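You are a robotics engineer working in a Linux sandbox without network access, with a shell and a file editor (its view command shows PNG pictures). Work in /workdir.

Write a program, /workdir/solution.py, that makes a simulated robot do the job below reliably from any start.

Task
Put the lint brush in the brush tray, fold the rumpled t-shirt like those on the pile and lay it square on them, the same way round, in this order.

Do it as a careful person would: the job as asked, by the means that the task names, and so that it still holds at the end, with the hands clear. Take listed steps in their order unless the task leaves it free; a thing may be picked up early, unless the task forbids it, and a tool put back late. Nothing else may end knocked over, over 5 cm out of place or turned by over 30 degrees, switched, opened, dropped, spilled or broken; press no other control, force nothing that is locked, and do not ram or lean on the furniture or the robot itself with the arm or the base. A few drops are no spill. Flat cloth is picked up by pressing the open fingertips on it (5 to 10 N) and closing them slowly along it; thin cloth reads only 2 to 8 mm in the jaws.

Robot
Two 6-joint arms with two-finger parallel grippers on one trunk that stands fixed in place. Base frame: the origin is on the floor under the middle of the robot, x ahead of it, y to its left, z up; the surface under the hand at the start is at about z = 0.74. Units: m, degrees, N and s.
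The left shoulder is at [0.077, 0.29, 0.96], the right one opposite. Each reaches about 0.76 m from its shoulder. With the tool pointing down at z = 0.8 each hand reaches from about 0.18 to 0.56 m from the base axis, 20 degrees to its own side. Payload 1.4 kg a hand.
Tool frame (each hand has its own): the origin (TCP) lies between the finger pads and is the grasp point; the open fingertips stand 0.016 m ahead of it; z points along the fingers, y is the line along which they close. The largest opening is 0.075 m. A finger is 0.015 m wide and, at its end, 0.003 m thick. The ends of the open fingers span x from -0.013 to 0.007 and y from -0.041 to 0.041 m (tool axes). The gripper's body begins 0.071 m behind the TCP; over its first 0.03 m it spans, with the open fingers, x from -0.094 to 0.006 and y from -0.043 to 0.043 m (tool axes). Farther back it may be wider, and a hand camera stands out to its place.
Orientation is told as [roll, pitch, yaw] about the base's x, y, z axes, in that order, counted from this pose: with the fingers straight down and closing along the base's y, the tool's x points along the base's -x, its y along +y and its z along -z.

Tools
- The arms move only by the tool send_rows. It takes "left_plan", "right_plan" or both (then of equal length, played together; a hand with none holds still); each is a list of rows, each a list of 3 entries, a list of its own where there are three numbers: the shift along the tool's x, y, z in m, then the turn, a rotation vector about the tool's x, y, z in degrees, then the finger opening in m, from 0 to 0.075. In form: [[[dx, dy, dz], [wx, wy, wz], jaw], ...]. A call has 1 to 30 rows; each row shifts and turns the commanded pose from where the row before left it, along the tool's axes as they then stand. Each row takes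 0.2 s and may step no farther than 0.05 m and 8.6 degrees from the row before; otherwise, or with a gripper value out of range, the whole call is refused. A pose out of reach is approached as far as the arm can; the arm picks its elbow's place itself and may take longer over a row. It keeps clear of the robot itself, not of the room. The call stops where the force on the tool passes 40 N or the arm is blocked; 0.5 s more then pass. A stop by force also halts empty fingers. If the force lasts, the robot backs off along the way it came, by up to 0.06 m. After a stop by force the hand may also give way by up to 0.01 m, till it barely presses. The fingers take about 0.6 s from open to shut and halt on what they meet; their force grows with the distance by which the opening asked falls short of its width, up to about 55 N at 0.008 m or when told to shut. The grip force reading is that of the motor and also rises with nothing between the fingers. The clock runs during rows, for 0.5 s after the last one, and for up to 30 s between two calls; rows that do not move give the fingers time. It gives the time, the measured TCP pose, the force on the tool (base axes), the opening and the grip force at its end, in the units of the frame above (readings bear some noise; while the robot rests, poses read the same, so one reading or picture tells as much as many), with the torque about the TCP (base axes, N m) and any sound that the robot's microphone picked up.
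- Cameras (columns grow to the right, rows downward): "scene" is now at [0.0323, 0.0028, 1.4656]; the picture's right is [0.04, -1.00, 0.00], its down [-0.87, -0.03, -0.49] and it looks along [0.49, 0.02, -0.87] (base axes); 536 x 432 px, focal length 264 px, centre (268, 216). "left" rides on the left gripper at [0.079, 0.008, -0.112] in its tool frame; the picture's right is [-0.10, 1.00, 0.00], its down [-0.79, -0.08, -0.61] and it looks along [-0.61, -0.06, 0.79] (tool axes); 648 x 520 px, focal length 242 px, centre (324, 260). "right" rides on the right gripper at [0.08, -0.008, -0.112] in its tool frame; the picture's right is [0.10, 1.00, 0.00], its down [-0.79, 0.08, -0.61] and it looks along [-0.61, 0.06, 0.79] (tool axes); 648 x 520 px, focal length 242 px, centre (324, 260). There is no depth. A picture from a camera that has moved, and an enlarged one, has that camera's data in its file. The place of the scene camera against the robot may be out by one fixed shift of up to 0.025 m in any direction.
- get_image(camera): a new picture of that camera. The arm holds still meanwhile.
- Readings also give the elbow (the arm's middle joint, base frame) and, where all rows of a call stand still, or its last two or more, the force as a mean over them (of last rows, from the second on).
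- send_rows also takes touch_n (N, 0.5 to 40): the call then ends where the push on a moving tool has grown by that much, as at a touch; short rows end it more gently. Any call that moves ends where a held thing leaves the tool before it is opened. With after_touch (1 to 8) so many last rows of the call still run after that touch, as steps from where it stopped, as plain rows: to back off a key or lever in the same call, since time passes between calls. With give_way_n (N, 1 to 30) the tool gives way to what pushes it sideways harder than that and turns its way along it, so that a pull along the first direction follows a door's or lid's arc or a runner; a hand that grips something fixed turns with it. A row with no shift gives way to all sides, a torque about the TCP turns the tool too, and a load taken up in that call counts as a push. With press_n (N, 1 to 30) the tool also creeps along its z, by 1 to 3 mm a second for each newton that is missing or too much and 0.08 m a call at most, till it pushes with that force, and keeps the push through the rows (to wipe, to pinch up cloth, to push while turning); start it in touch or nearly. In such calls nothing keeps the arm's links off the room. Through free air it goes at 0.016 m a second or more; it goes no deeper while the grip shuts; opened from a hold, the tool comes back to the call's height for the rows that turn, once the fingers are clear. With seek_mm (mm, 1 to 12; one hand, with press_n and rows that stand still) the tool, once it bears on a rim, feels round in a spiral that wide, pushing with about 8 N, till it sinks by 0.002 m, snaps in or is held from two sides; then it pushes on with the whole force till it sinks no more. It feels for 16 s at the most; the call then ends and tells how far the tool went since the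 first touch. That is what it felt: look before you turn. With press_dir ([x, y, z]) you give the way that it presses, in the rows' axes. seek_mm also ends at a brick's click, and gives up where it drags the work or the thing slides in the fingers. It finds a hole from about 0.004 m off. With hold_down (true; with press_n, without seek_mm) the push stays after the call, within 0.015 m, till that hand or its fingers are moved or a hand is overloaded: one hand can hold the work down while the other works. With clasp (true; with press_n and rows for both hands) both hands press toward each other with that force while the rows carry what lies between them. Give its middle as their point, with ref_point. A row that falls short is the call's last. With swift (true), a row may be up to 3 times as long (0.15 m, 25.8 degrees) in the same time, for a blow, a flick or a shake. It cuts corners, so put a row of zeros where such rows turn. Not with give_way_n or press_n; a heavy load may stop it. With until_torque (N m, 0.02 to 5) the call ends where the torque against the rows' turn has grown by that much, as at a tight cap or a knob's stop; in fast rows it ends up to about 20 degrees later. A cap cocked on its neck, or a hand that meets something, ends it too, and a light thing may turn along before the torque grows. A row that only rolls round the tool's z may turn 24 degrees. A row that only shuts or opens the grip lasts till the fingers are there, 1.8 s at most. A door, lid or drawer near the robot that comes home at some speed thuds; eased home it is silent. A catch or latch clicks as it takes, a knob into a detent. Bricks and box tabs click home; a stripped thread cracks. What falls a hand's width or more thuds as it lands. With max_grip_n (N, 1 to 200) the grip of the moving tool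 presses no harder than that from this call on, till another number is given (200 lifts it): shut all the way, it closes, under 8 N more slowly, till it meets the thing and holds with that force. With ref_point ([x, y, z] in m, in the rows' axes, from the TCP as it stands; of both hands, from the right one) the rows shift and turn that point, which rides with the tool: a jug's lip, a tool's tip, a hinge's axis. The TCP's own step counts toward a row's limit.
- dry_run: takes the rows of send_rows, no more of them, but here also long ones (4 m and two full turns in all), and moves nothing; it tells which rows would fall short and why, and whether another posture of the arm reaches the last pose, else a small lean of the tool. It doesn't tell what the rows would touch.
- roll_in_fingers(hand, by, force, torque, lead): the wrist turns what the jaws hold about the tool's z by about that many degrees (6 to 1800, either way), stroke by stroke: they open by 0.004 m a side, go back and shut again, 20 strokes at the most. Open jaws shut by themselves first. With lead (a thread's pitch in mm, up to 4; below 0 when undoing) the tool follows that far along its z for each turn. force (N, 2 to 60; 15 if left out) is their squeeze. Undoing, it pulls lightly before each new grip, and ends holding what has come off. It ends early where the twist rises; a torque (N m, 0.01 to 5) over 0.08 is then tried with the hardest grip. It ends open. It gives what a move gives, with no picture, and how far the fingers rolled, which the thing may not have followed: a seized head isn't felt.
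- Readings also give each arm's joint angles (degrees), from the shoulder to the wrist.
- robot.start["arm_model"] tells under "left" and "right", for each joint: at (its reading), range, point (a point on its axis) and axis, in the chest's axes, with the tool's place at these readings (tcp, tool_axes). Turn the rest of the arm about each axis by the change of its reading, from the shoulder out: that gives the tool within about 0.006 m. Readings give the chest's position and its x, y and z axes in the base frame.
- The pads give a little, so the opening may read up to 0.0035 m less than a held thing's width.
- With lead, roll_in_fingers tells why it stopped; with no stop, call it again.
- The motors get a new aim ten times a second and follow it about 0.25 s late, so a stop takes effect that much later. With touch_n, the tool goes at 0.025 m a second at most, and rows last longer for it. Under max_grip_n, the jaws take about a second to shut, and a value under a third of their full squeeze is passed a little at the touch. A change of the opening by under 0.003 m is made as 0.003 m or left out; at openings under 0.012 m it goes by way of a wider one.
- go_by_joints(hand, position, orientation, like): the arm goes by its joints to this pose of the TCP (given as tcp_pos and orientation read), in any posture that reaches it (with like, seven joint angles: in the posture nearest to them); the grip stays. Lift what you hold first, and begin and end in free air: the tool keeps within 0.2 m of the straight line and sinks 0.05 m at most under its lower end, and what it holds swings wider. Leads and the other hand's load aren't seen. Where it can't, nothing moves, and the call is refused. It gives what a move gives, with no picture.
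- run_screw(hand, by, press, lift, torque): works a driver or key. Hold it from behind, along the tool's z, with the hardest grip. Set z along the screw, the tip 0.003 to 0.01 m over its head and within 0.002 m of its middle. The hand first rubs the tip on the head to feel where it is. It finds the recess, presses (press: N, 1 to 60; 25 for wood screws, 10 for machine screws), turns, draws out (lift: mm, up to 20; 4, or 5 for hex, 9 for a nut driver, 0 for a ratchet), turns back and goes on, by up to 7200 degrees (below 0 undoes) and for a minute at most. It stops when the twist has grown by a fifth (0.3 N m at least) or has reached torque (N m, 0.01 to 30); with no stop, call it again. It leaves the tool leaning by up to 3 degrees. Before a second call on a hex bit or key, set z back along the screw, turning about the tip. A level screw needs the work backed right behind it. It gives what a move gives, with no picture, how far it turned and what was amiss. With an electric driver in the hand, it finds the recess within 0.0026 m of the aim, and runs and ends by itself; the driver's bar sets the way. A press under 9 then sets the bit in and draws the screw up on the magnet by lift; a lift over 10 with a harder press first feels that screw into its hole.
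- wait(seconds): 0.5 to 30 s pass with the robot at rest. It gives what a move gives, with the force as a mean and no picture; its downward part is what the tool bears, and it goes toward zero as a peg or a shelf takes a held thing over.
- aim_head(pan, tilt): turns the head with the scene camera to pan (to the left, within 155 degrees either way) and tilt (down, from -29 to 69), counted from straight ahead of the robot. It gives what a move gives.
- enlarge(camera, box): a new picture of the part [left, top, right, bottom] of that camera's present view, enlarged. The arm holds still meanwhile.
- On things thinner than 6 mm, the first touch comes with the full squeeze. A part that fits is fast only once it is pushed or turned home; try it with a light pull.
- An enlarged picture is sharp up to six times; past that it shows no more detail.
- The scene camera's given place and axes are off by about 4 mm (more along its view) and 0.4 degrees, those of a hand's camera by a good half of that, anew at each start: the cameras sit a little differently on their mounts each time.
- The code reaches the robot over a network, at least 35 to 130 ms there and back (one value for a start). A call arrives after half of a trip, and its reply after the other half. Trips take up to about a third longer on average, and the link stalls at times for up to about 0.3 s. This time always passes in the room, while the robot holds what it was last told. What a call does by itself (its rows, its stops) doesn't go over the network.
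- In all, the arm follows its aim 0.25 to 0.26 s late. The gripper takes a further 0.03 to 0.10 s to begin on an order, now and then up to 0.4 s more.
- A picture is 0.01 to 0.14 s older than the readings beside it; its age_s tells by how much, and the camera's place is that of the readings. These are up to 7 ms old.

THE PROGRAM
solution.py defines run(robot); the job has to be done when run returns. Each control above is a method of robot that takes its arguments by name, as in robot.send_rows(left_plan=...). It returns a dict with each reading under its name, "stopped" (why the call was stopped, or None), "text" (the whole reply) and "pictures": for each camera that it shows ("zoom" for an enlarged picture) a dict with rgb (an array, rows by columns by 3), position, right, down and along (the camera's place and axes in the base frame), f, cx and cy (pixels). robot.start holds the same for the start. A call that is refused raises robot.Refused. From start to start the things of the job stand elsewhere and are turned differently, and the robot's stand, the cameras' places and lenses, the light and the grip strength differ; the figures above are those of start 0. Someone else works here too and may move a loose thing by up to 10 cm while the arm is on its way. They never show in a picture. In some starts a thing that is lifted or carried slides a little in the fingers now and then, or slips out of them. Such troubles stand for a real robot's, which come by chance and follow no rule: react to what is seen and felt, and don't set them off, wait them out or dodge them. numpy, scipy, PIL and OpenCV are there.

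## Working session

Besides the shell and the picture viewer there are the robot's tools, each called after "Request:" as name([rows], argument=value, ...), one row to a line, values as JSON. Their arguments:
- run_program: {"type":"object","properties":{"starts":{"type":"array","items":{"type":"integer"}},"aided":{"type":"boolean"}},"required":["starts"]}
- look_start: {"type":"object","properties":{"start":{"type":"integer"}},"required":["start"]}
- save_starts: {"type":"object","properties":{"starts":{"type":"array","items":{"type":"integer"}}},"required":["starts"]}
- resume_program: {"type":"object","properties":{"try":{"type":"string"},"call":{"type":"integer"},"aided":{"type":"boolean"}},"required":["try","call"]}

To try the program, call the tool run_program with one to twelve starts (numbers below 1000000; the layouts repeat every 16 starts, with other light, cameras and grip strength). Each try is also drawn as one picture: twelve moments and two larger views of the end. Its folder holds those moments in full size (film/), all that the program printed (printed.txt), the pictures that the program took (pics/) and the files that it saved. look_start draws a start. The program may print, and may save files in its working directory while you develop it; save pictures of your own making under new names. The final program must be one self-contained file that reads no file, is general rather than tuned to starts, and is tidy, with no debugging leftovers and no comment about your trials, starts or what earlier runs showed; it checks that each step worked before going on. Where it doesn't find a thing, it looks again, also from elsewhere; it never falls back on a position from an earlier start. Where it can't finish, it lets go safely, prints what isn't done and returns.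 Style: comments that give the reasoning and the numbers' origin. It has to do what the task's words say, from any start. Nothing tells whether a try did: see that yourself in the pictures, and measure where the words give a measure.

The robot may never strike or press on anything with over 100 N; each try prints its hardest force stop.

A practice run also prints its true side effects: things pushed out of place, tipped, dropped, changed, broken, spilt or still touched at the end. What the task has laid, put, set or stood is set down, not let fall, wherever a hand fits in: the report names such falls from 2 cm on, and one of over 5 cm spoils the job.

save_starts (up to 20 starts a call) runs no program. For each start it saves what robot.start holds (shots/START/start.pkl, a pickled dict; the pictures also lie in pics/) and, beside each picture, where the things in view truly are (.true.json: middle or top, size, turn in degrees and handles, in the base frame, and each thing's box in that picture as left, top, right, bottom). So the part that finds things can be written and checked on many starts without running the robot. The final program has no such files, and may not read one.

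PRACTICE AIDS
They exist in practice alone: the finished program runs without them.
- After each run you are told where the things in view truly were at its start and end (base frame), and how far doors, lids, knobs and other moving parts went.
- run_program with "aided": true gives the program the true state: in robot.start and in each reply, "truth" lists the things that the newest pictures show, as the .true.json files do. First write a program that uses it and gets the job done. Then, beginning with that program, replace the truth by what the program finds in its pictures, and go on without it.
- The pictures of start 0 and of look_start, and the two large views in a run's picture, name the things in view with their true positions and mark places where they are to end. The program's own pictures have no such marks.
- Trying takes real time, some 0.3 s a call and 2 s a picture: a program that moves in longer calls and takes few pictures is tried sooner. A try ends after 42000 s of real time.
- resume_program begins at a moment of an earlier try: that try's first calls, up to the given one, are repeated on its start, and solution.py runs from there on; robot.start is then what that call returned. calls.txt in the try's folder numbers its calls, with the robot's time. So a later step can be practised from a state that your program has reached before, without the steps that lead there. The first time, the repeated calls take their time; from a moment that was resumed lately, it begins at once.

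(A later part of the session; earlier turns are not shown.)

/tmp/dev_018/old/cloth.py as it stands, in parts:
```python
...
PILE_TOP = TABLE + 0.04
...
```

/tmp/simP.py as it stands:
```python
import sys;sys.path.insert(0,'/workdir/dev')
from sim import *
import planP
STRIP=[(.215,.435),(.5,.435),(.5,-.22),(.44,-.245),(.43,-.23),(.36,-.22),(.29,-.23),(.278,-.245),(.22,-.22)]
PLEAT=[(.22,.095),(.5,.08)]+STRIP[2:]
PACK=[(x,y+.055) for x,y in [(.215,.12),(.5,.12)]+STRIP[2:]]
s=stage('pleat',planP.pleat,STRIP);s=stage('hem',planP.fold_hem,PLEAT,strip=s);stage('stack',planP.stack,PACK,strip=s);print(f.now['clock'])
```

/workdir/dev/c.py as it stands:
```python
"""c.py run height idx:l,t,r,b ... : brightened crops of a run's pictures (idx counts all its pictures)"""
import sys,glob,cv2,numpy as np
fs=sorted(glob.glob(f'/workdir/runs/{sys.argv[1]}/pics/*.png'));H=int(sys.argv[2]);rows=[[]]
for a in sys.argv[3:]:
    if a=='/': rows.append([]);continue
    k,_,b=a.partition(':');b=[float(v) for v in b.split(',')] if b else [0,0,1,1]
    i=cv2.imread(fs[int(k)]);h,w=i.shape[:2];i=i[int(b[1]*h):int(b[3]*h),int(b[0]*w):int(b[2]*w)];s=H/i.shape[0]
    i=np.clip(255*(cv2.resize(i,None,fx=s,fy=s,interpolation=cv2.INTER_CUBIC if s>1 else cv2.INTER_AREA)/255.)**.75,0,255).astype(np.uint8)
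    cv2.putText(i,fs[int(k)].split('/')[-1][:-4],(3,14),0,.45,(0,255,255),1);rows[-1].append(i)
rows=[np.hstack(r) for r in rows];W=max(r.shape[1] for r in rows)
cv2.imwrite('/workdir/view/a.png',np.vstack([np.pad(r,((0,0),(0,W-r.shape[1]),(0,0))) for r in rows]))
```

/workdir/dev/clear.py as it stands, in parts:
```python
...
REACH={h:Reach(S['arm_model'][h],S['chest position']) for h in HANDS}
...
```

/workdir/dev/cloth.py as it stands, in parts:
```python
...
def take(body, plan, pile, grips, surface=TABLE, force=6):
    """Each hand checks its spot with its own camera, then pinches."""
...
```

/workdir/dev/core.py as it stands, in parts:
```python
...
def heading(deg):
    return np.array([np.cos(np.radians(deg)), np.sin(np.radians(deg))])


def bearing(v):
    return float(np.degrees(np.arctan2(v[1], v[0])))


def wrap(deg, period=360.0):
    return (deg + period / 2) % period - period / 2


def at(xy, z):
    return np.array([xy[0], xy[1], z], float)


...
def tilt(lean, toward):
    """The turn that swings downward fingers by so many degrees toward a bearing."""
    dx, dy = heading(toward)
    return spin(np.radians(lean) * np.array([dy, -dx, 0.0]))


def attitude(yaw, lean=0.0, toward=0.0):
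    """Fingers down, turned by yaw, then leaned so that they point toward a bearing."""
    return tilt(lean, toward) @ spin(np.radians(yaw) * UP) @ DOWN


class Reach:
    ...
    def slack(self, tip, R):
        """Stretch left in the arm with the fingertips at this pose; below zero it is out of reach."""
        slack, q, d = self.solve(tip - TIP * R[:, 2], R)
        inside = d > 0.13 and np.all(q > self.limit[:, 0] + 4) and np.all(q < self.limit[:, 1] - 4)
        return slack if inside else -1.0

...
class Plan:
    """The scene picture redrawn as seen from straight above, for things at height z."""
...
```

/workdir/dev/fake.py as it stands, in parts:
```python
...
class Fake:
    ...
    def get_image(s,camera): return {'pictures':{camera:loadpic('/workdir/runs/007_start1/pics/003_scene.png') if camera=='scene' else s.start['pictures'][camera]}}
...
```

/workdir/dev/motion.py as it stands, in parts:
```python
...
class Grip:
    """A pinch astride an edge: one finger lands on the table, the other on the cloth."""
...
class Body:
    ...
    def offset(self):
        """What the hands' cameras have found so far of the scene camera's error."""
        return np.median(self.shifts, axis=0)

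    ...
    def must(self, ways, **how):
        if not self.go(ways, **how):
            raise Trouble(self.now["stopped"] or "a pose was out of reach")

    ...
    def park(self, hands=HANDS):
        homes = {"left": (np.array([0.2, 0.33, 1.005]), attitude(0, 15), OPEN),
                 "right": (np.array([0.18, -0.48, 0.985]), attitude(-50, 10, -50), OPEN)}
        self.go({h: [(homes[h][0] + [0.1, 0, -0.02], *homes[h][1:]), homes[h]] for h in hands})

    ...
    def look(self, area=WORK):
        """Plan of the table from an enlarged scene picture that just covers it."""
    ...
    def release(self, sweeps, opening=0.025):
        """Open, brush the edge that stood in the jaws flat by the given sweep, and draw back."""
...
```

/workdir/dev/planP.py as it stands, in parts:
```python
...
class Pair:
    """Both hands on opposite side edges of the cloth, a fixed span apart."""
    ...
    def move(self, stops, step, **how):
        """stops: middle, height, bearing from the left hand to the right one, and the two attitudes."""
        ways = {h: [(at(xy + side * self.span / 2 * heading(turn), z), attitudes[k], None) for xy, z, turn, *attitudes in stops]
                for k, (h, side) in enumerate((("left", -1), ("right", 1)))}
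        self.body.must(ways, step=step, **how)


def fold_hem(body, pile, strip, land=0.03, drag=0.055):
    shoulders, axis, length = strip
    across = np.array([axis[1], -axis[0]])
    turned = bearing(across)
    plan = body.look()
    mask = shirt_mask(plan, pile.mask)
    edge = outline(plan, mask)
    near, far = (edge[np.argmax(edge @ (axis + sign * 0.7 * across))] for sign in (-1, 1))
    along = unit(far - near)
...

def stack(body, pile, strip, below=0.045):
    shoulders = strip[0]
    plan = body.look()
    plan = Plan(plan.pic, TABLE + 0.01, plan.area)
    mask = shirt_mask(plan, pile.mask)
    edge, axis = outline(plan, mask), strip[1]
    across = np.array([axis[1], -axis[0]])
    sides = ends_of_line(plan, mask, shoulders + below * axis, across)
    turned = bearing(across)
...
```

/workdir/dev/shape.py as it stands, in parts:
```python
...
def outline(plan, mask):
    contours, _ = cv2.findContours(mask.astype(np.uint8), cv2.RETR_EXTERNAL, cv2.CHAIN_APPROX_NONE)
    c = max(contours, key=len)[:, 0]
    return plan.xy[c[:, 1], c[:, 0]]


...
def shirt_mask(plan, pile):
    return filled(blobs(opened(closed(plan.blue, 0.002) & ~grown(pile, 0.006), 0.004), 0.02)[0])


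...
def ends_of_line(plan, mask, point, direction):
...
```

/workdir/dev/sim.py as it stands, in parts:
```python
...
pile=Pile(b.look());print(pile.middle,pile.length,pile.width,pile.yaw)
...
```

View /workdir/view/a.png

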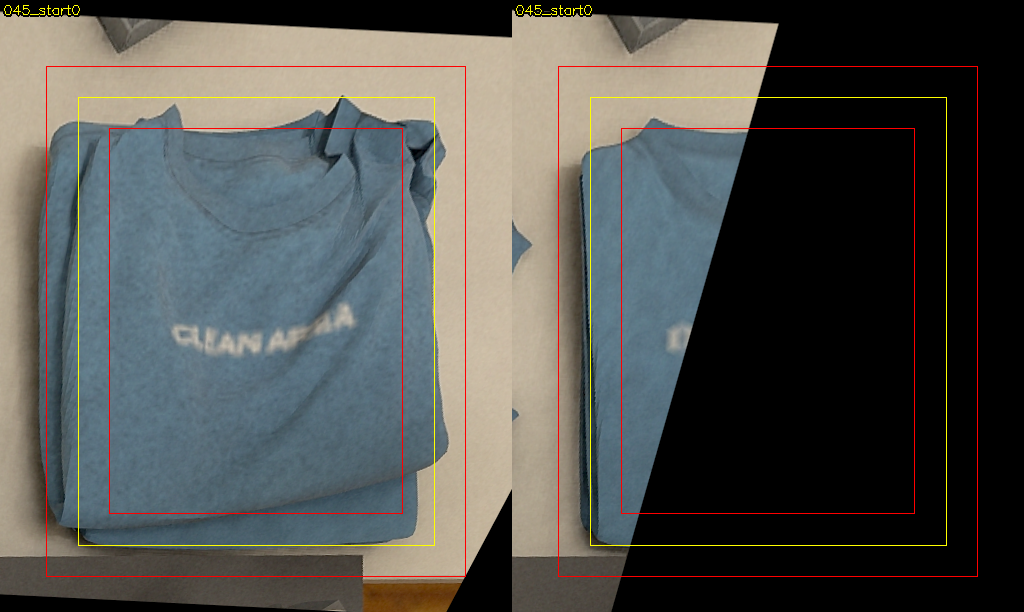

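```bash
cd /workdir; for r in 032_start0 032_start1 035_start0 034_start0; do ls runs/$r/pics/*.png | xargs -n1 basename | tail -11 | tr '\n' ' '; echo; done; python3 dev/c.py 032_start1 330 -9:.0,.3,.75,.9 -6:.4,.1,1,.85 -5:.5,.1,1,.85 -4 -1:.1,.05,.95,.95; cp view/a.png /tmp/a1.png;  python3 dev/c.py 032_start2 330 -9:.0,.3,.75,.9 -6:.4,.1,1,.85 -5:.5,.1,1,.85 -4 -1:.1,.05,.95,.95; cp view/a.png /tmp/a2.png; python3 dev/c.py 035_start0 330 7:.1,.1,.8,.9 8:.1,.1,.8,.9 9:.1,.1,.8,.9 10:.1,.3,.8,.9; python3 -c "
import cv2,numpy as np
r=[cv2.imread(f) for f in('/tmp/a1.png','/tmp/a2.png','view/a.png')];W=max(i.shape[1] for i in r)
cv2.imwrite('view/a.png',np.vstack([np.pad(i,((0,0),(0,W-i.shape[1]),(0,0))) for i in r]))"
```

```text
123_scene.png 128_zoom.png 130_left.png 131_right.png 139_scene.png 141_scene.png 142_right.png 144_scene.png 146_scene.png 150_zoom.png 151_zoom.png 
125_scene.png 130_zoom.png 132_left.png 133_right.png 142_scene.png 144_scene.png 145_right.png 147_scene.png 149_scene.png 153_zoom.png 154_zoom.png 
158_zoom.png 162_zoom.png 165_left.png 173_right.png 181_zoom.png 184_zoom.png 186_zoom.png 191_zoom.png 193_right.png 207_zoom.png 208_zoom.png 
144_zoom.png 146_left.png 147_right.png 158_zoom.png 162_zoom.png 164_left.png 174_right.png 180_scene.png 188_zoom.png 189_zoom.png 
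```

View /workdir/view/a.png

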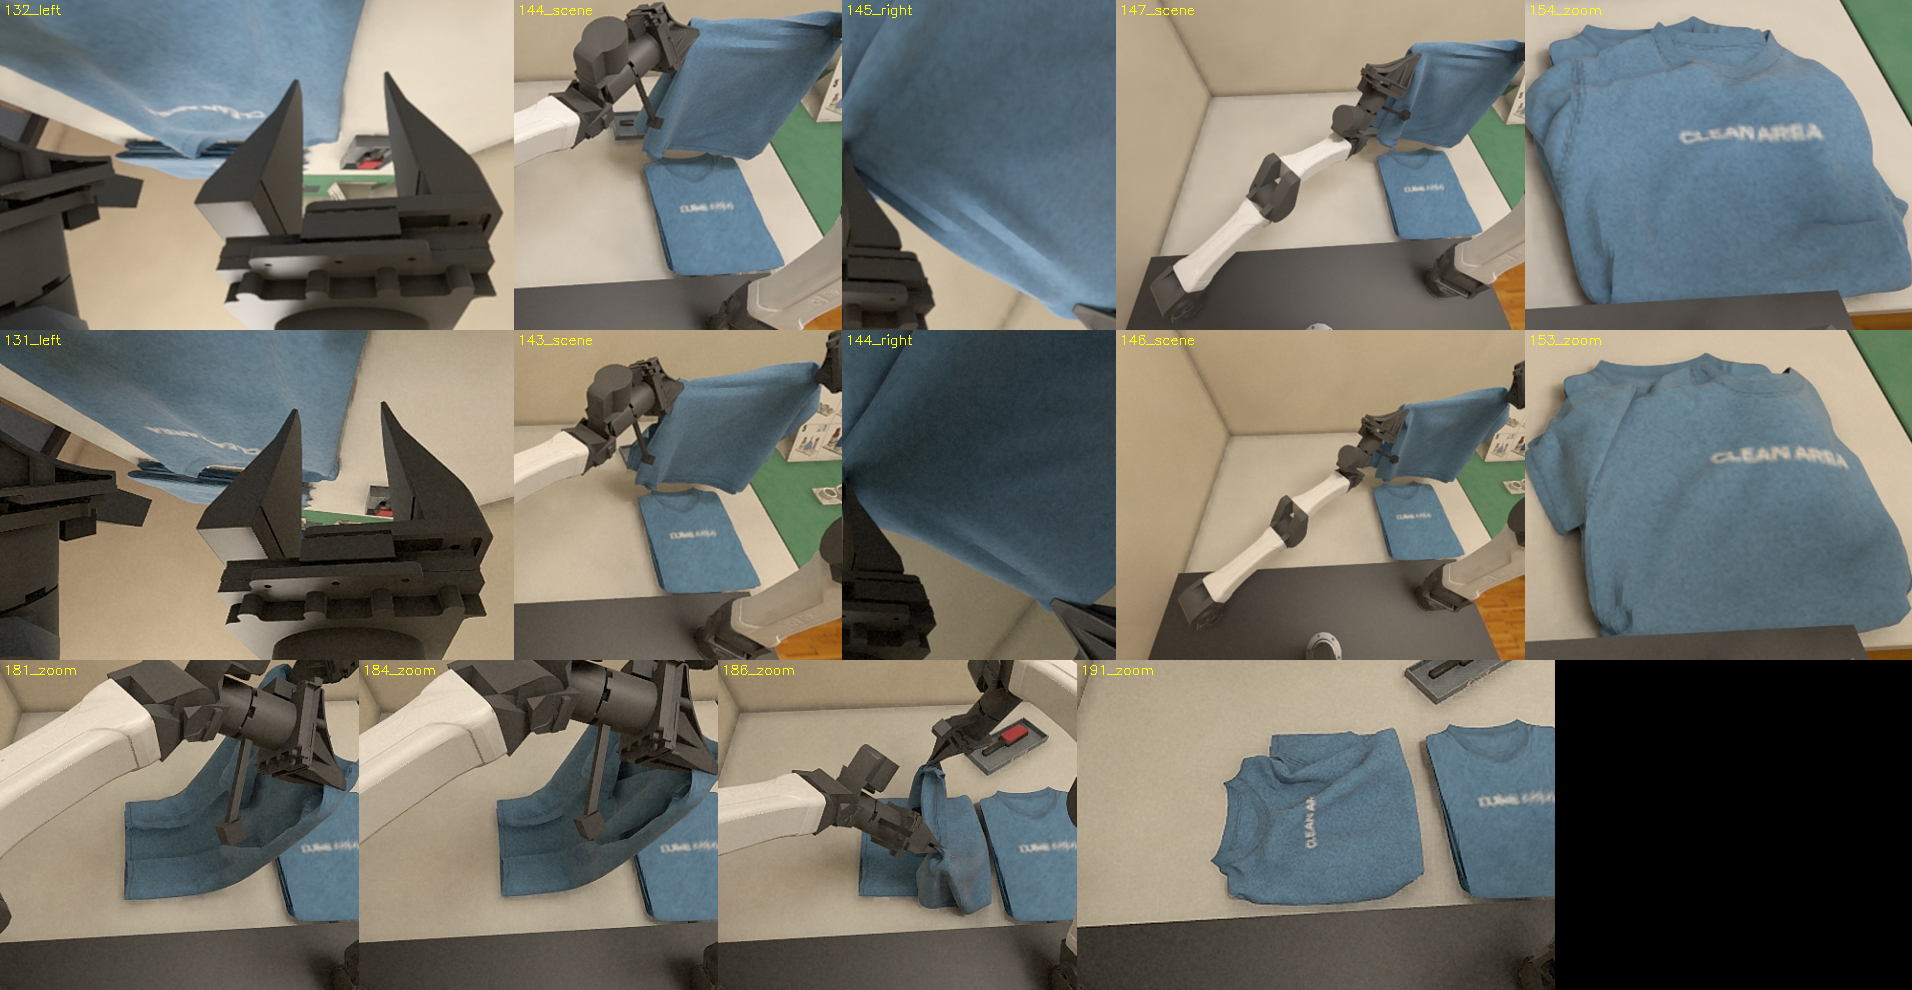

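```bash
cd /workdir/dev; cat > /tmp/r1.py <<'E'
import sys;sys.path.insert(0,'/workdir/dev')
from clear import *
r=REACH['right']
print('min yaw by inward lean (toward +y), with forward lean 0 / 25')
for p in [(.42,-.05),(.36,-.1),(.42,-.15),(.36,-.2),(.42,-.25),(.3,-.25),(.36,-.32),(.3,-.4),(.36,-.45),(.27,-.52),(.21,-.52)]:
    out=[]
    for f in(0,25):
      for lam in(0,15,30,45,60,75):
        ok=[y for y in range(-200,60,5) if r.slack(at(p,1.08),tilt(f,0)@tilt(lam,90)@attitude(y))>.012]
        out.append(f'{min(ok):5d}' if ok else '    -')
      out.append(' |')
    print(p,*out)
for p,z in[((.3,-.52),.99),((.4,-.52),.89),((.45,-.52),.81)]:
    out=[]
    for f in(15,35):
      for lam in(0,15,30,45):
        ok=[y for y in range(-200,60,5) if r.slack(at(p,z),tilt(f,0)@tilt(lam,90)@attitude(y))>.012]
        out.append(f'{min(ok):5d}' if ok else '    -')
      out.append(' |')
    print(p,z,*out)
print('pickup')
for p in[(.49,-.08),(.49,-.11)]:
  for yaw in(90,100,110):
    print(p,yaw,[ (dip,max((round(r.slack(at(p,.79),tilt(dip,yaw+90)@attitude(yaw,l,yaw)),3),l) for l in(-20,0,15,30))) for dip in(5,10,15)])
E
python3 /tmp/r1.py
```

```text
min yaw by inward lean (toward +y), with forward lean 0 / 25
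(0.42, -0.05)     -     -     -   -90   -90   -80  |   -80   -85   -90   -95   -95   -85  |
(0.36, -0.1)     -     -     -  -100  -105  -100  |  -200   -90   -95  -100  -105  -105  |
(0.42, -0.15)     -     -     -     -  -120     -  |   -95  -100  -105  -115  -120  -135  |
(0.36, -0.2)     -     -     -     -     -     -  |  -100  -110  -120  -130  -145     -  |
(0.42, -0.25)     -     -     -     -     -     -  |  -110  -120  -125  -140     -     -  |
(0.3, -0.25)     -     -     -     -     -     -  |  -110  -125  -140     -     -     -  |
(0.36, -0.32)     -     -     -     -     -     -  |  -125  -135     -     -     -     -  |
(0.3, -0.4)     -     -     -     -     -     -  |  -150     -     -     -     -     -  |
(0.36, -0.45)     -     -     -     -     -     -  |  -150     -     -     -     -     -  |
(0.27, -0.52)     -     -     -     -     -     -  |  -175     -     -     -     -     -  |
(0.21, -0.52)     -     -     -     -     -     -  |     -     -     -     -     -     -  |
(0.3, -0.52) 0.99  -165  -175     -     -  |  -175  -185     -     -  |
(0.4, -0.52) 0.89  -155  -160  -170     -  |  -155  -165  -180     -  |
(0.45, -0.52) 0.81  -150  -155  -165     -  |  -150  -160  -175  -190  |
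pickup
(0.49, -0.08) 90 [(5, (np.float64(0.062), 30)), (10, (np.float64(0.041), 30)), (15, (np.float64(0.021), 30))]
(0.49, -0.08) 100 [(5, (np.float64(0.045), 30)), (10, (np.float64(0.024), 30)), (15, (-1.0, 30))]
(0.49, -0.08) 110 [(5, (np.float64(0.028), 30)), (10, (-1.0, 30)), (15, (-1.0, 30))]
(0.49, -0.11) 90 [(5, (np.float64(0.069), 30)), (10, (np.float64(0.048), 30)), (15, (np.float64(0.028), 30))]
(0.49, -0.11) 100 [(5, (np.float64(0.052), 30)), (10, (np.float64(0.031), 30)), (15, (-1.0, 30))]
(0.49, -0.11) 110 [(5, (np.float64(0.036), 30)), (10, (np.float64(0.015), 30)), (15, (-1.0, 30))]
```

```bash
cd /workdir; cp dev/planP.py /tmp/planP_045.py; python3 - <<'E'
p='dev/planP.py';s=open(p).read()
s=s.replace("land=0.03, drag=0.055","land=0.055, drag=0.05")
a=s.index("def stack")
s=s[:a]+'''def stack(body, pile, strip, below=0.078):
    shoulders = strip[0]
    plan = body.look()
    plan = Plan(plan.pic, TABLE + 0.01, plan.area)
    mask = shirt_mask(plan, pile.mask)
    edge, axis = outline(plan, mask), strip[1]
    across = np.array([axis[1], -axis[0]])
    sides = ends_of_line(plan, mask, shoulders + below * axis, across)
    turned = bearing(across)
    body.robot.log('packet', round(turned, 1), 'size', np.ptp(edge @ axis).round(3), np.ptp(edge @ across).round(3), sides, shoulders)
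    deep = [max(0.018, abs((shoulders - side) @ across) - 0.132 + 0.016) for side in sides]
    grips = {"left": Grip(sides[0], heading(turned), turned - 90, deep[0], 0.064, dip=8, sweep=max(deep[0] - 0.022, 0.002)),
             "right": Grip(sides[1], heading(turned + 183), turned + 93, deep[1], 0.066, dip=10, lean=24, sweep=max(deep[1] - 0.022, 0.002))}
    spots = take(body, plan, pile, {"left": grips["left"]}, force=8)
    body.must({"left": (None, tilt(48, -100) @ attitude(-85), None)})
    spots.update(take(body, plan, pile, {"right": grips["right"]}, force=8))
    body.robot.log('spots', spots, body.touch)
    pair = Pair(body, (body.touch["right"] - body.touch["left"])[:2] @ across + 0.008)
    mid = (body.touch["left"] + body.touch["right"])[:2] / 2
    held = (grips["left"].xy + grips["right"].xy) / 2
    hang, over = (edge @ axis).max() - held @ axis, held @ axis - (edge @ axis).min()
    ahead = heading(wrap(pile.yaw, 180))
    left = np.array([-ahead[1], ahead[0]])
    last = bearing(ahead) - 90
    end = pile.middle + body.offset() + (hang - over) / 2 * ahead
    start = end - (hang - 0.016) * ahead
    high = PILE_TOP + hang + 0.035
    body.robot.log('carry', pair.span, round(hang, 3), round(over, 3), start, end)

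    def go(stops, step, **how):
        pair.move([(xy, z, turn, tilt(l[2], 0) @ tilt(l[1], -90) @ attitude(l[0]), tilt(r[2], 0) @ tilt(r[1], 90) @ attitude(r[0])) for xy, z, turn, l, r in stops], step, **how)

    go([(mid + 0.025 * axis, 0.85, turned, (-85, 55, 0), (90, 5, 0)), (mid + 0.08 * axis, 0.95, turned, (-85, 72, 0), (80, 0, 10)), (mid + 0.14 * axis, 1.04, turned - 10, (-85, 78, 0), (65, 0, 20))], 0.03)
    body.robot.get_image(camera="scene")
    go([(np.array([0.39, 0.03]), 1.05, -85, (-85, 75, 5), (-25, 55, 15)), (np.array([0.39, -0.02]), 1.06, -90, (-75, 75, 5), (-105, 60, 20))], 0.03)
    body.robot.get_image(camera="scene")
    go([(np.array([0.37, -0.09]), high, -90, (-55, 75, 0), (-130, 50, 25)), (np.array([0.33, -0.27]), high, -90, (-40, 72, 0), (-140, 0, 30)), (start, high, last, (-35, 72, 0), (-155, -15, 25))], 0.03, rest=2)
    body.robot.get_image(camera="scene")
    go([(start, high - 0.035, last, (-35, 72, 0), (-155, -15, 25)), (start + 0.05 * ahead, high - 0.075, last, (-35, 70, 10), (-155, -5, 22)),
        (end - 0.05 * ahead, PILE_TOP + 0.11, last, (-30, 55, 25), (-150, 10, 18)),
        (end - 0.01 * ahead, PILE_TOP + 0.055, last, (-25, 52, 25), (-148, 15, 10)), (end, PILE_TOP + 0.025, last, (-20, 52, 25), (-145, 15, 5))], 0.025)
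    body.robot.get_image(camera="scene")
    body.release({"left": 0.018 * left, "right": -0.018 * left}, opening=0.03)
    body.go({"left": (np.array([0.35, -0.08, 0.93]), attitude(-30), None), "right": (np.array([0.35, -0.52, 0.96]), attitude(-80), None)})
    body.park()
'''
open(p,'w').write(s)
E
python3 /tmp/simP.py; grep -A2 send_rows /tmp/f_start0/log.txt | tail -32 | grep -E '^ +[lr] ' | python3 -c "
import sys,re
for l in sys.stdin:
    v=[float(x) for x in re.findall(r'float64\((.*?)\)',l)];print(l.split()[0],[round(x,2) for x in v[:3]],[round(x) for x in v[3:6]])"
```

```text
[ 0.36881494 -0.389617  ] 0.3566902160644531 0.2831850891113281 0.8615261912345886
-- pleat from call 1
CLOSE call 7 0.012 right platform 3 [[0.51, -0.11, 0.79], [0.23, -0.18, 0.79]]
-- hem from call 9
-- stack from call 21
104.8
r [0.5, -0.12, 0.76] [11, -24, 89]
r [0.49, -0.12, 0.75] [11, -24, 89]
r [0.49, -0.12, 0.82] [11, -24, 89]
l [0.25, 0.07, 1.04] [-22, -77, -67]
r [0.48, 0.01, 1.05] [-34, -31, 72]
l [0.39, 0.11, 1.06] [-33, -72, -55]
r [0.39, -0.15, 1.06] [14, 61, -85]
l [0.2, -0.26, 1.09] [-68, -33, -12]
r [0.2, -0.51, 1.1] [24, 16, -155]
l [0.46, -0.26, 0.81] [-43, -40, -16]
r [0.46, -0.51, 0.82] [-10, 13, -145]
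l [0.44, -0.2, 0.89] [-43, -40, -16]
r [0.46, -0.54, 0.91] [-7, 14, -145]
l [0.35, -0.07, 0.94] [-8, -19, -29]
r [0.35, -0.52, 0.97] [0, 0, -80]
l [0.2, 0.33, 1.02] [0, -15, 0]
r [0.18, -0.48, 1.0] [0, -10, -50]
```

```bash
cd /workdir; cat solution.py; wc -l dev/*.py; cat dev/planP.py
```

```text
import sys;sys.path.insert(0,'/workdir/dev')
from planP import *
import dbg,traceback
def run(robot):
    robot=dbg.Spy(robot);b=Body(robot);dbg.restore(b,'/workdir/runs/036_start0/state_pleat.pkl');pile=b.pile
    s=(np.array([ 0.37712429, -0.2266186 ]), np.array([-0.02198169,  0.99975837]),.663)
    try:
        s=fold_hem(b,pile,s);print(s);dbg.state(b,'packet')
        stack(b,pile,s);dbg.state(b,'done')
    except Exception as e: print(repr(e),traceback.format_exc().split('\n')[-6:-3]);b.give_up_hold()
    b.look();b.look((.16,.62,-.6,-.2))
    79 dev/base.py
   155 dev/brush.py
    11 dev/c.py
    27 dev/clear.py
   269 dev/cloth.py
   249 dev/core.py
    34 dev/dbg.py
    34 dev/fake.py
    19 dev/fin.py
    46 dev/kin.py
    11 dev/lays.py
     5 dev/m.py
    17 dev/mont.py
   222 dev/motion.py
    81 dev/planD.py
   164 dev/planP.py
   149 dev/planQ.py
   130 dev/shape.py
    38 dev/sights.py
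    33 dev/sim.py
    14 dev/sp.py
    18 dev/st.py
    16 dev/stage.py
    18 dev/t1.py
    23 dev/top.py
    10 dev/v.py
     9 dev/z.py
     6 dev/zs.py
  1887 total
from cloth import *


def fold_far(body, pile, grip_out=0.165, short=0.03, extra=0.0, end_lean=38, rise=0.7):
    plan = body.look()
    mask = shirt_mask(plan, pile.mask)
    edge = outline(plan, mask)
    low, high = np.percentile(edge[:, 1], [1, 99])
    point, axis = side_line(plan, mask, np.linspace(low + 0.06, high - 0.05, 25), 0)
    across = np.array([axis[1], -axis[0]])
    collar = find_collar(edge, -axis)
    width = WIDTH if collar is None else np.clip(WIDTH / 2 + ((collar[0] + collar[1]) / 2 - point) @ across, 0.28, 0.294)
    corner = edge[np.argmax(edge @ (across + axis))]
    top = walk(edge, int(np.argmax(edge @ (across - 0.5 * axis))), int(np.argmax(edge @ -axis)))
    top = top[np.linalg.norm(top - top[0], axis=1) > 0.025]
    sleeve = top[np.argmin(np.abs((top - point) @ across - width - grip_out))]
    body.robot.log('far', point.round(3), round(bearing(axis), 1), 'collar', collar and [round((c - point) @ across, 3) for c in collar[:2]], width, 'corner', corner, sleeve)
    grips = {"left": Grip(corner - 0.008 * across, heading(bearing(-axis) - 18), bearing(across) - 18, 0.008, 0.045),
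             "right": Grip(sleeve, heading(bearing(axis) + 30), bearing(across) + 30, 0.008, 0.044)}
    spots = take(body, plan, pile, grips)
    beyond = {h: (g.xy - point) @ across - width - {"left": 0.0, "right": 0.027}[h] for h, g in grips.items()}

    def place(h, part, z, more=0.0):
        """part: 1 at the grip, 0 over the fold, -1 at the mirrored grip."""
        lean = np.interp(part, [-1, 1], [end_lean, 20])
        yaw = grips[h].yaw * np.clip(part, -0.4, 1)
        return at(spots[h] + ((part - 1) * beyond[h] - more) * across, TABLE + z), tilt(lean, 0) @ attitude(yaw), None

    body.must({h: [place(h, 0.55, 0.02 + 0.6 * rise * b), place(h, 0, 0.015 + rise * b), place(h, -0.5, 0.02 + 0.5 * rise * b), place(h, -1, 0.04, -short)] for h, b in beyond.items()}, step=0.025)
    now = body.look()
    fold, direction = side_line(now, shirt_mask(now, pile.mask), np.linspace(0.0, 0.26, 20), 1)
    wide = {h: (fold + direction * ((g.xy - fold) @ axis) - point) @ across - width for h, g in grips.items()}
    body.robot.log('held', {h: round(w, 4) for h, w in wide.items()})
    more = {h: np.clip(2 * (w - {"left": 0.0, "right": 0.012}[h]), 0.0, 0.06) - short + extra for h, w in wide.items()}
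    body.must({h: [place(h, -1, 0.03, more[h] - 0.004), place(h, -1, 0.012, more[h])] for h in HANDS}, step=0.015)
    body.release({h: -0.015 * across for h in HANDS})
    body.park()


def corners_of(plan, mask, end):
    """A strip's near and far corners at one end (-1: right, 1: left), and its direction."""
    edge, near, far, axis, across = strip_of(plan, mask)
    return edge, axis, across, [ends_of_line(plan, mask, line[0] + inset * across, line[1])[end > 0] - inset * across for line, inset in ((near, 0.018), (far, -0.018))]


def pleat(body, pile, grip_y=0.24, hem_y=0.085):
    """Draw the hem into the right hand's reach; the slack goes into a loose pleat."""
    plan = body.look()
    mask = shirt_mask(plan, pile.mask)
    edge, axis, across, shoulders = corners_of(plan, mask, -1)
    middle = np.mean(shoulders, axis=0)
    hem = ends_of_line(plan, mask, middle, axis)[1]
    body.robot.log('strip', round(bearing(axis), 1), shoulders, hem, [round(np.ptp(np.array(ends_of_line(plan, mask, middle + s * axis, across)) @ across), 3) for s in np.arange(0.02, 0.66, 0.07)])
    sides = [ends_of_line(plan, mask, middle + (y - middle[1]) * axis, across) for y in (grip_y, grip_y - 0.07)]
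    grips = {"left": Grip(sides[0][1], -across, bearing(across) - 90, 0.009, 0.046, dip=5), "right": Grip(sides[1][0], across, bearing(across) + 90, 0.009, 0.046, dip=5, lean=26)}
    spots = take(body, plan, pile, grips)
    draws = {"left": hem[1] - hem_y + 0.012, "right": hem[1] - hem_y - 0.008}
    turns = {h: body.aim[h][1] for h in HANDS}
    body.must({h: [(at(spots[h] - part * draws[h] * axis, z), turns[h], None) for part, z in ((0.15, 0.815), (0.4, 0.84), (0.75, 0.83), (1, 0.79), (1, 0.775))] for h in HANDS}, step=0.03)
    body.release({"left": 0.012 * across, "right": -0.012 * across})
    body.park()
    return middle, axis, (hem - middle) @ axis


class Pair:
    """Both hands on opposite side edges of the cloth, a fixed span apart."""

    def __init__(self, body, span):
        self.body, self.span = body, span

    def move(self, stops, step, **how):
        """stops: middle, height, bearing from the left hand to the right one, and the two attitudes."""
        ways = {h: [(at(xy + side * self.span / 2 * heading(turn), z), attitudes[k], None) for xy, z, turn, *attitudes in stops]
                for k, (h, side) in enumerate((("left", -1), ("right", 1)))}
        self.body.must(ways, step=step, **how)


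def fold_hem(body, pile, strip, land=0.055, drag=0.05):
    shoulders, axis, length = strip
    across = np.array([axis[1], -axis[0]])
    turned = bearing(across)
    plan = body.look()
    mask = shirt_mask(plan, pile.mask)
    edge = outline(plan, mask)
    near, far = (edge[np.argmax(edge @ (axis + sign * 0.7 * across))] for sign in (-1, 1))
    along = unit(far - near)
    inward = np.array([along[1], -along[0]])
    body.robot.log('hem', near, far)
    grips = {"left": Grip(ends_of_line(plan, mask, near + 0.02 * along, -inward)[1], inward, bearing(along) + 8, 0.008, 0.046, dip=3),
             "right": Grip(far + 0.003 * inward, heading(bearing(along) + 192), np.clip(bearing(along) - 78, -82, -76), 0.012, 0.048, dip=1)}
    before = body.robot.shirt()
    spots = take(body, plan, pile, grips)
    body.robot.log('spots', spots, body.touch)
    pair = Pair(body, np.linalg.norm(body.touch["right"][:2] - body.touch["left"][:2]) + 0.006)
    base = shoulders + body.offset() + drag * axis + 0.005 * across
    fold = (length + land - 0.012) / 2

    def go(stops, step):
        pair.move([(base + up * axis, TABLE + z, turned, tilt(left[1], -105) @ attitude(left[0]), tilt(right[1], 90) @ attitude(right[0])) for up, z, left, right in stops], step)

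    go([(fold - drag, 0.12, (5, 10), (-60, 25)), (fold + 0.03, 0.26, (0, 15), (-15, 30)), (fold + 0.08, 0.345, (0, 15), (10, 35)), (fold + 0.105, 0.23, (0, 15), (10, 45))], [0.035, 0.035, 0.025, 0.025])
    body.look()
    if before:
        moved = np.array(body.robot.shirt()['neck'][:2]) - before['neck'][:2]
        body.robot.log('dragged', moved)
        base = base + (moved @ axis - drag) * axis
    go([(fold + 0.05, 0.255, (0, 15), (10, 35)), (fold - 0.04, 0.255, (0, 18), (10, 28)), (fold - 0.17, 0.16, (0, 20), (10, 22)), (land + 0.06, 0.07, (0, 22), (10, 18)), (land + 0.005, 0.045, (0, 22), (10, 15))], [0.03, 0.03, 0.03, 0.03, 0.02])
    goals = {h: body.aim[h][0] for h in HANDS}
    body.settle(goals, tries=2)
    body.look()
    for h in HANDS:
        body.robot.get_image(camera=h)
    body.play(body.tracks({h: [(body.aim[h][0] - at(0.005 * axis, 0.025), None, None)] for h in HANDS}, 0.013))
    body.release({h: -0.022 * axis for h in HANDS})
    body.park()
    body.look((0.18, 0.6, -0.3, 0.2))
    return shoulders + (moved if before else drag * axis), axis, length


def stack(body, pile, strip, below=0.078):
    shoulders = strip[0]
    plan = body.look()
    plan = Plan(plan.pic, TABLE + 0.01, plan.area)
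    mask = shirt_mask(plan, pile.mask)
    edge, axis = outline(plan, mask), strip[1]
    across = np.array([axis[1], -axis[0]])
    sides = ends_of_line(plan, mask, shoulders + below * axis, across)
    turned = bearing(across)
    body.robot.log('packet', round(turned, 1), 'size', np.ptp(edge @ axis).round(3), np.ptp(edge @ across).round(3), sides, shoulders)
    deep = [max(0.018, abs((shoulders - side) @ across) - 0.132 + 0.016) for side in sides]
    grips = {"left": Grip(sides[0], heading(turned), turned - 90, deep[0], 0.064, dip=8, sweep=max(deep[0] - 0.022, 0.002)),
             "right": Grip(sides[1], heading(turned + 183), turned + 93, deep[1], 0.066, dip=10, lean=24, sweep=max(deep[1] - 0.022, 0.002))}
    spots = take(body, plan, pile, {"left": grips["left"]}, force=8)
    body.must({"left": (None, tilt(48, -100) @ attitude(-85), None)})
    spots.update(take(body, plan, pile, {"right": grips["right"]}, force=8))
    body.robot.log('spots', spots, body.touch)
    pair = Pair(body, (body.touch["right"] - body.touch["left"])[:2] @ across + 0.008)
    mid = (body.touch["left"] + body.touch["right"])[:2] / 2
    held = (grips["left"].xy + grips["right"].xy) / 2
    hang, over = (edge @ axis).max() - held @ axis, held @ axis - (edge @ axis).min()
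    ahead = heading(wrap(pile.yaw, 180))
    left = np.array([-ahead[1], ahead[0]])
    last = bearing(ahead) - 90
    end = pile.middle + body.offset() + (hang - over) / 2 * ahead
    start = end - (hang - 0.016) * ahead
    high = PILE_TOP + hang + 0.035
    body.robot.log('carry', pair.span, round(hang, 3), round(over, 3), start, end)

    def go(stops, step, **how):
        pair.move([(xy, z, turn, tilt(l[2], 0) @ tilt(l[1], -90) @ attitude(l[0]), tilt(r[2], 0) @ tilt(r[1], 90) @ attitude(r[0])) for xy, z, turn, l, r in stops], step, **how)

    go([(mid + 0.025 * axis, 0.85, turned, (-85, 55, 0), (90, 5, 0)), (mid + 0.08 * axis, 0.95, turned, (-85, 72, 0), (80, 0, 10)), (mid + 0.14 * axis, 1.04, turned - 10, (-85, 78, 0), (65, 0, 20))], 0.03)
    body.robot.get_image(camera="scene")
    go([(np.array([0.39, 0.03]), 1.05, -85, (-85, 75, 5), (-25, 55, 15)), (np.array([0.39, -0.02]), 1.06, -90, (-75, 75, 5), (-105, 60, 20))], 0.03)
    body.robot.get_image(camera="scene")
    go([(np.array([0.37, -0.09]), high, -90, (-55, 75, 0), (-130, 50, 25)), (np.array([0.33, -0.27]), high, -90, (-40, 72, 0), (-140, 0, 30)), (start, high, last, (-35, 72, 0), (-155, -15, 25))], 0.03, rest=2)
    body.robot.get_image(camera="scene")
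    go([(start, high - 0.035, last, (-35, 72, 0), (-155, -15, 25)), (start + 0.05 * ahead, high - 0.075, last, (-35, 70, 10), (-155, -5, 22)),
        (end - 0.05 * ahead, PILE_TOP + 0.11, last, (-30, 55, 25), (-150, 10, 18)),
        (end - 0.01 * ahead, PILE_TOP + 0.055, last, (-25, 52, 25), (-148, 15, 10)), (end, PILE_TOP + 0.025, last, (-20, 52, 25), (-145, 15, 5))], 0.025)
    body.robot.get_image(camera="scene")
    body.release({"left": 0.018 * left, "right": -0.018 * left}, opening=0.03)
    body.go({"left": (np.array([0.35, -0.08, 0.93]), attitude(-30), None), "right": (np.array([0.35, -0.52, 0.96]), attitude(-80), None)})
    body.park()
```

```bash
cd /workdir; python3 /tmp/simP.py 2>&1 | tail -20
```

```text
[ 0.36881494 -0.389617  ] 0.3566902160644531 0.2831850891113281 0.8615261912345886
-- pleat from call 1
CLOSE call 7 0.012 right platform 3 [[0.51, -0.11, 0.79], [0.23, -0.18, 0.79]]
-- hem from call 9
-- stack from call 21
104.8
```

Request:
resume_program(try="036_start0", call=143, aided=true)

```text
start 0: the program ran to its end; ended at 348 s after 61 calls; force stops 0; side effects: none; picture: runs/046_start0/film.png
truly, at the start (base frame, m): lint brush middle [0.439, 0.333, 0.752], turned -24.0 degrees; brush tray top [0.726, -0.392, 0.744], turned -59.0 degrees; cleanroom t-shirt middle [0.451, -0.041, 0.754], its own corners (two of the hem, then the upper outer ends) [[0.212, 0.164, 0.742], [0.201, -0.19, 0.764], [0.577, -0.237, 0.743], [0.594, 0.231, 0.747]], the middle of its top edge [0.597, -0.049, 0.77], 44% lying open; folded cleanroom t-shirt middle [0.367, -0.396, 0.769], turned -89.0 degrees; folded cleanroom t-shirt middle [0.385, -0.403, 0.749], turned -91.0 degrees
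truly, at the end (base frame, m): lint brush middle [0.739, -0.386, 0.756], turned -57.0 degrees; brush tray top [0.726, -0.392, 0.744], turned -59.0 degrees; cleanroom t-shirt middle [0.391, 0.002, 0.753], its own corners (two of the hem, then the upper outer ends) [[0.316, -0.147, 0.758], [0.453, -0.151, 0.748], [0.457, -0.084, 0.749], [0.424, -0.055, 0.745]], the middle of its top edge [0.384, -0.168, 0.742], 28% lying open; folded cleanroom t-shirt middle [0.34, -0.412, 0.769], turned -85.0 degrees; folded cleanroom t-shirt middle [0.357, -0.412, 0.749], turned -88.0 degrees
(array([ 0.38712429, -0.1486186 ]), array([-0.02198169,  0.99975837]), 0.663)
Trouble('the fingers got no cloth') ['    spots.update(take(body, plan, pile, {"right": grips["right"]}, force=8))', '                 ~~~~^^^^^^^^^^^^^^^^^^^^^^^^^^^^^^^^^^^^^^^^^^^^^^^^^^^^^^', '  File "/workdir/dev/cloth.py", line 33, in take']
```

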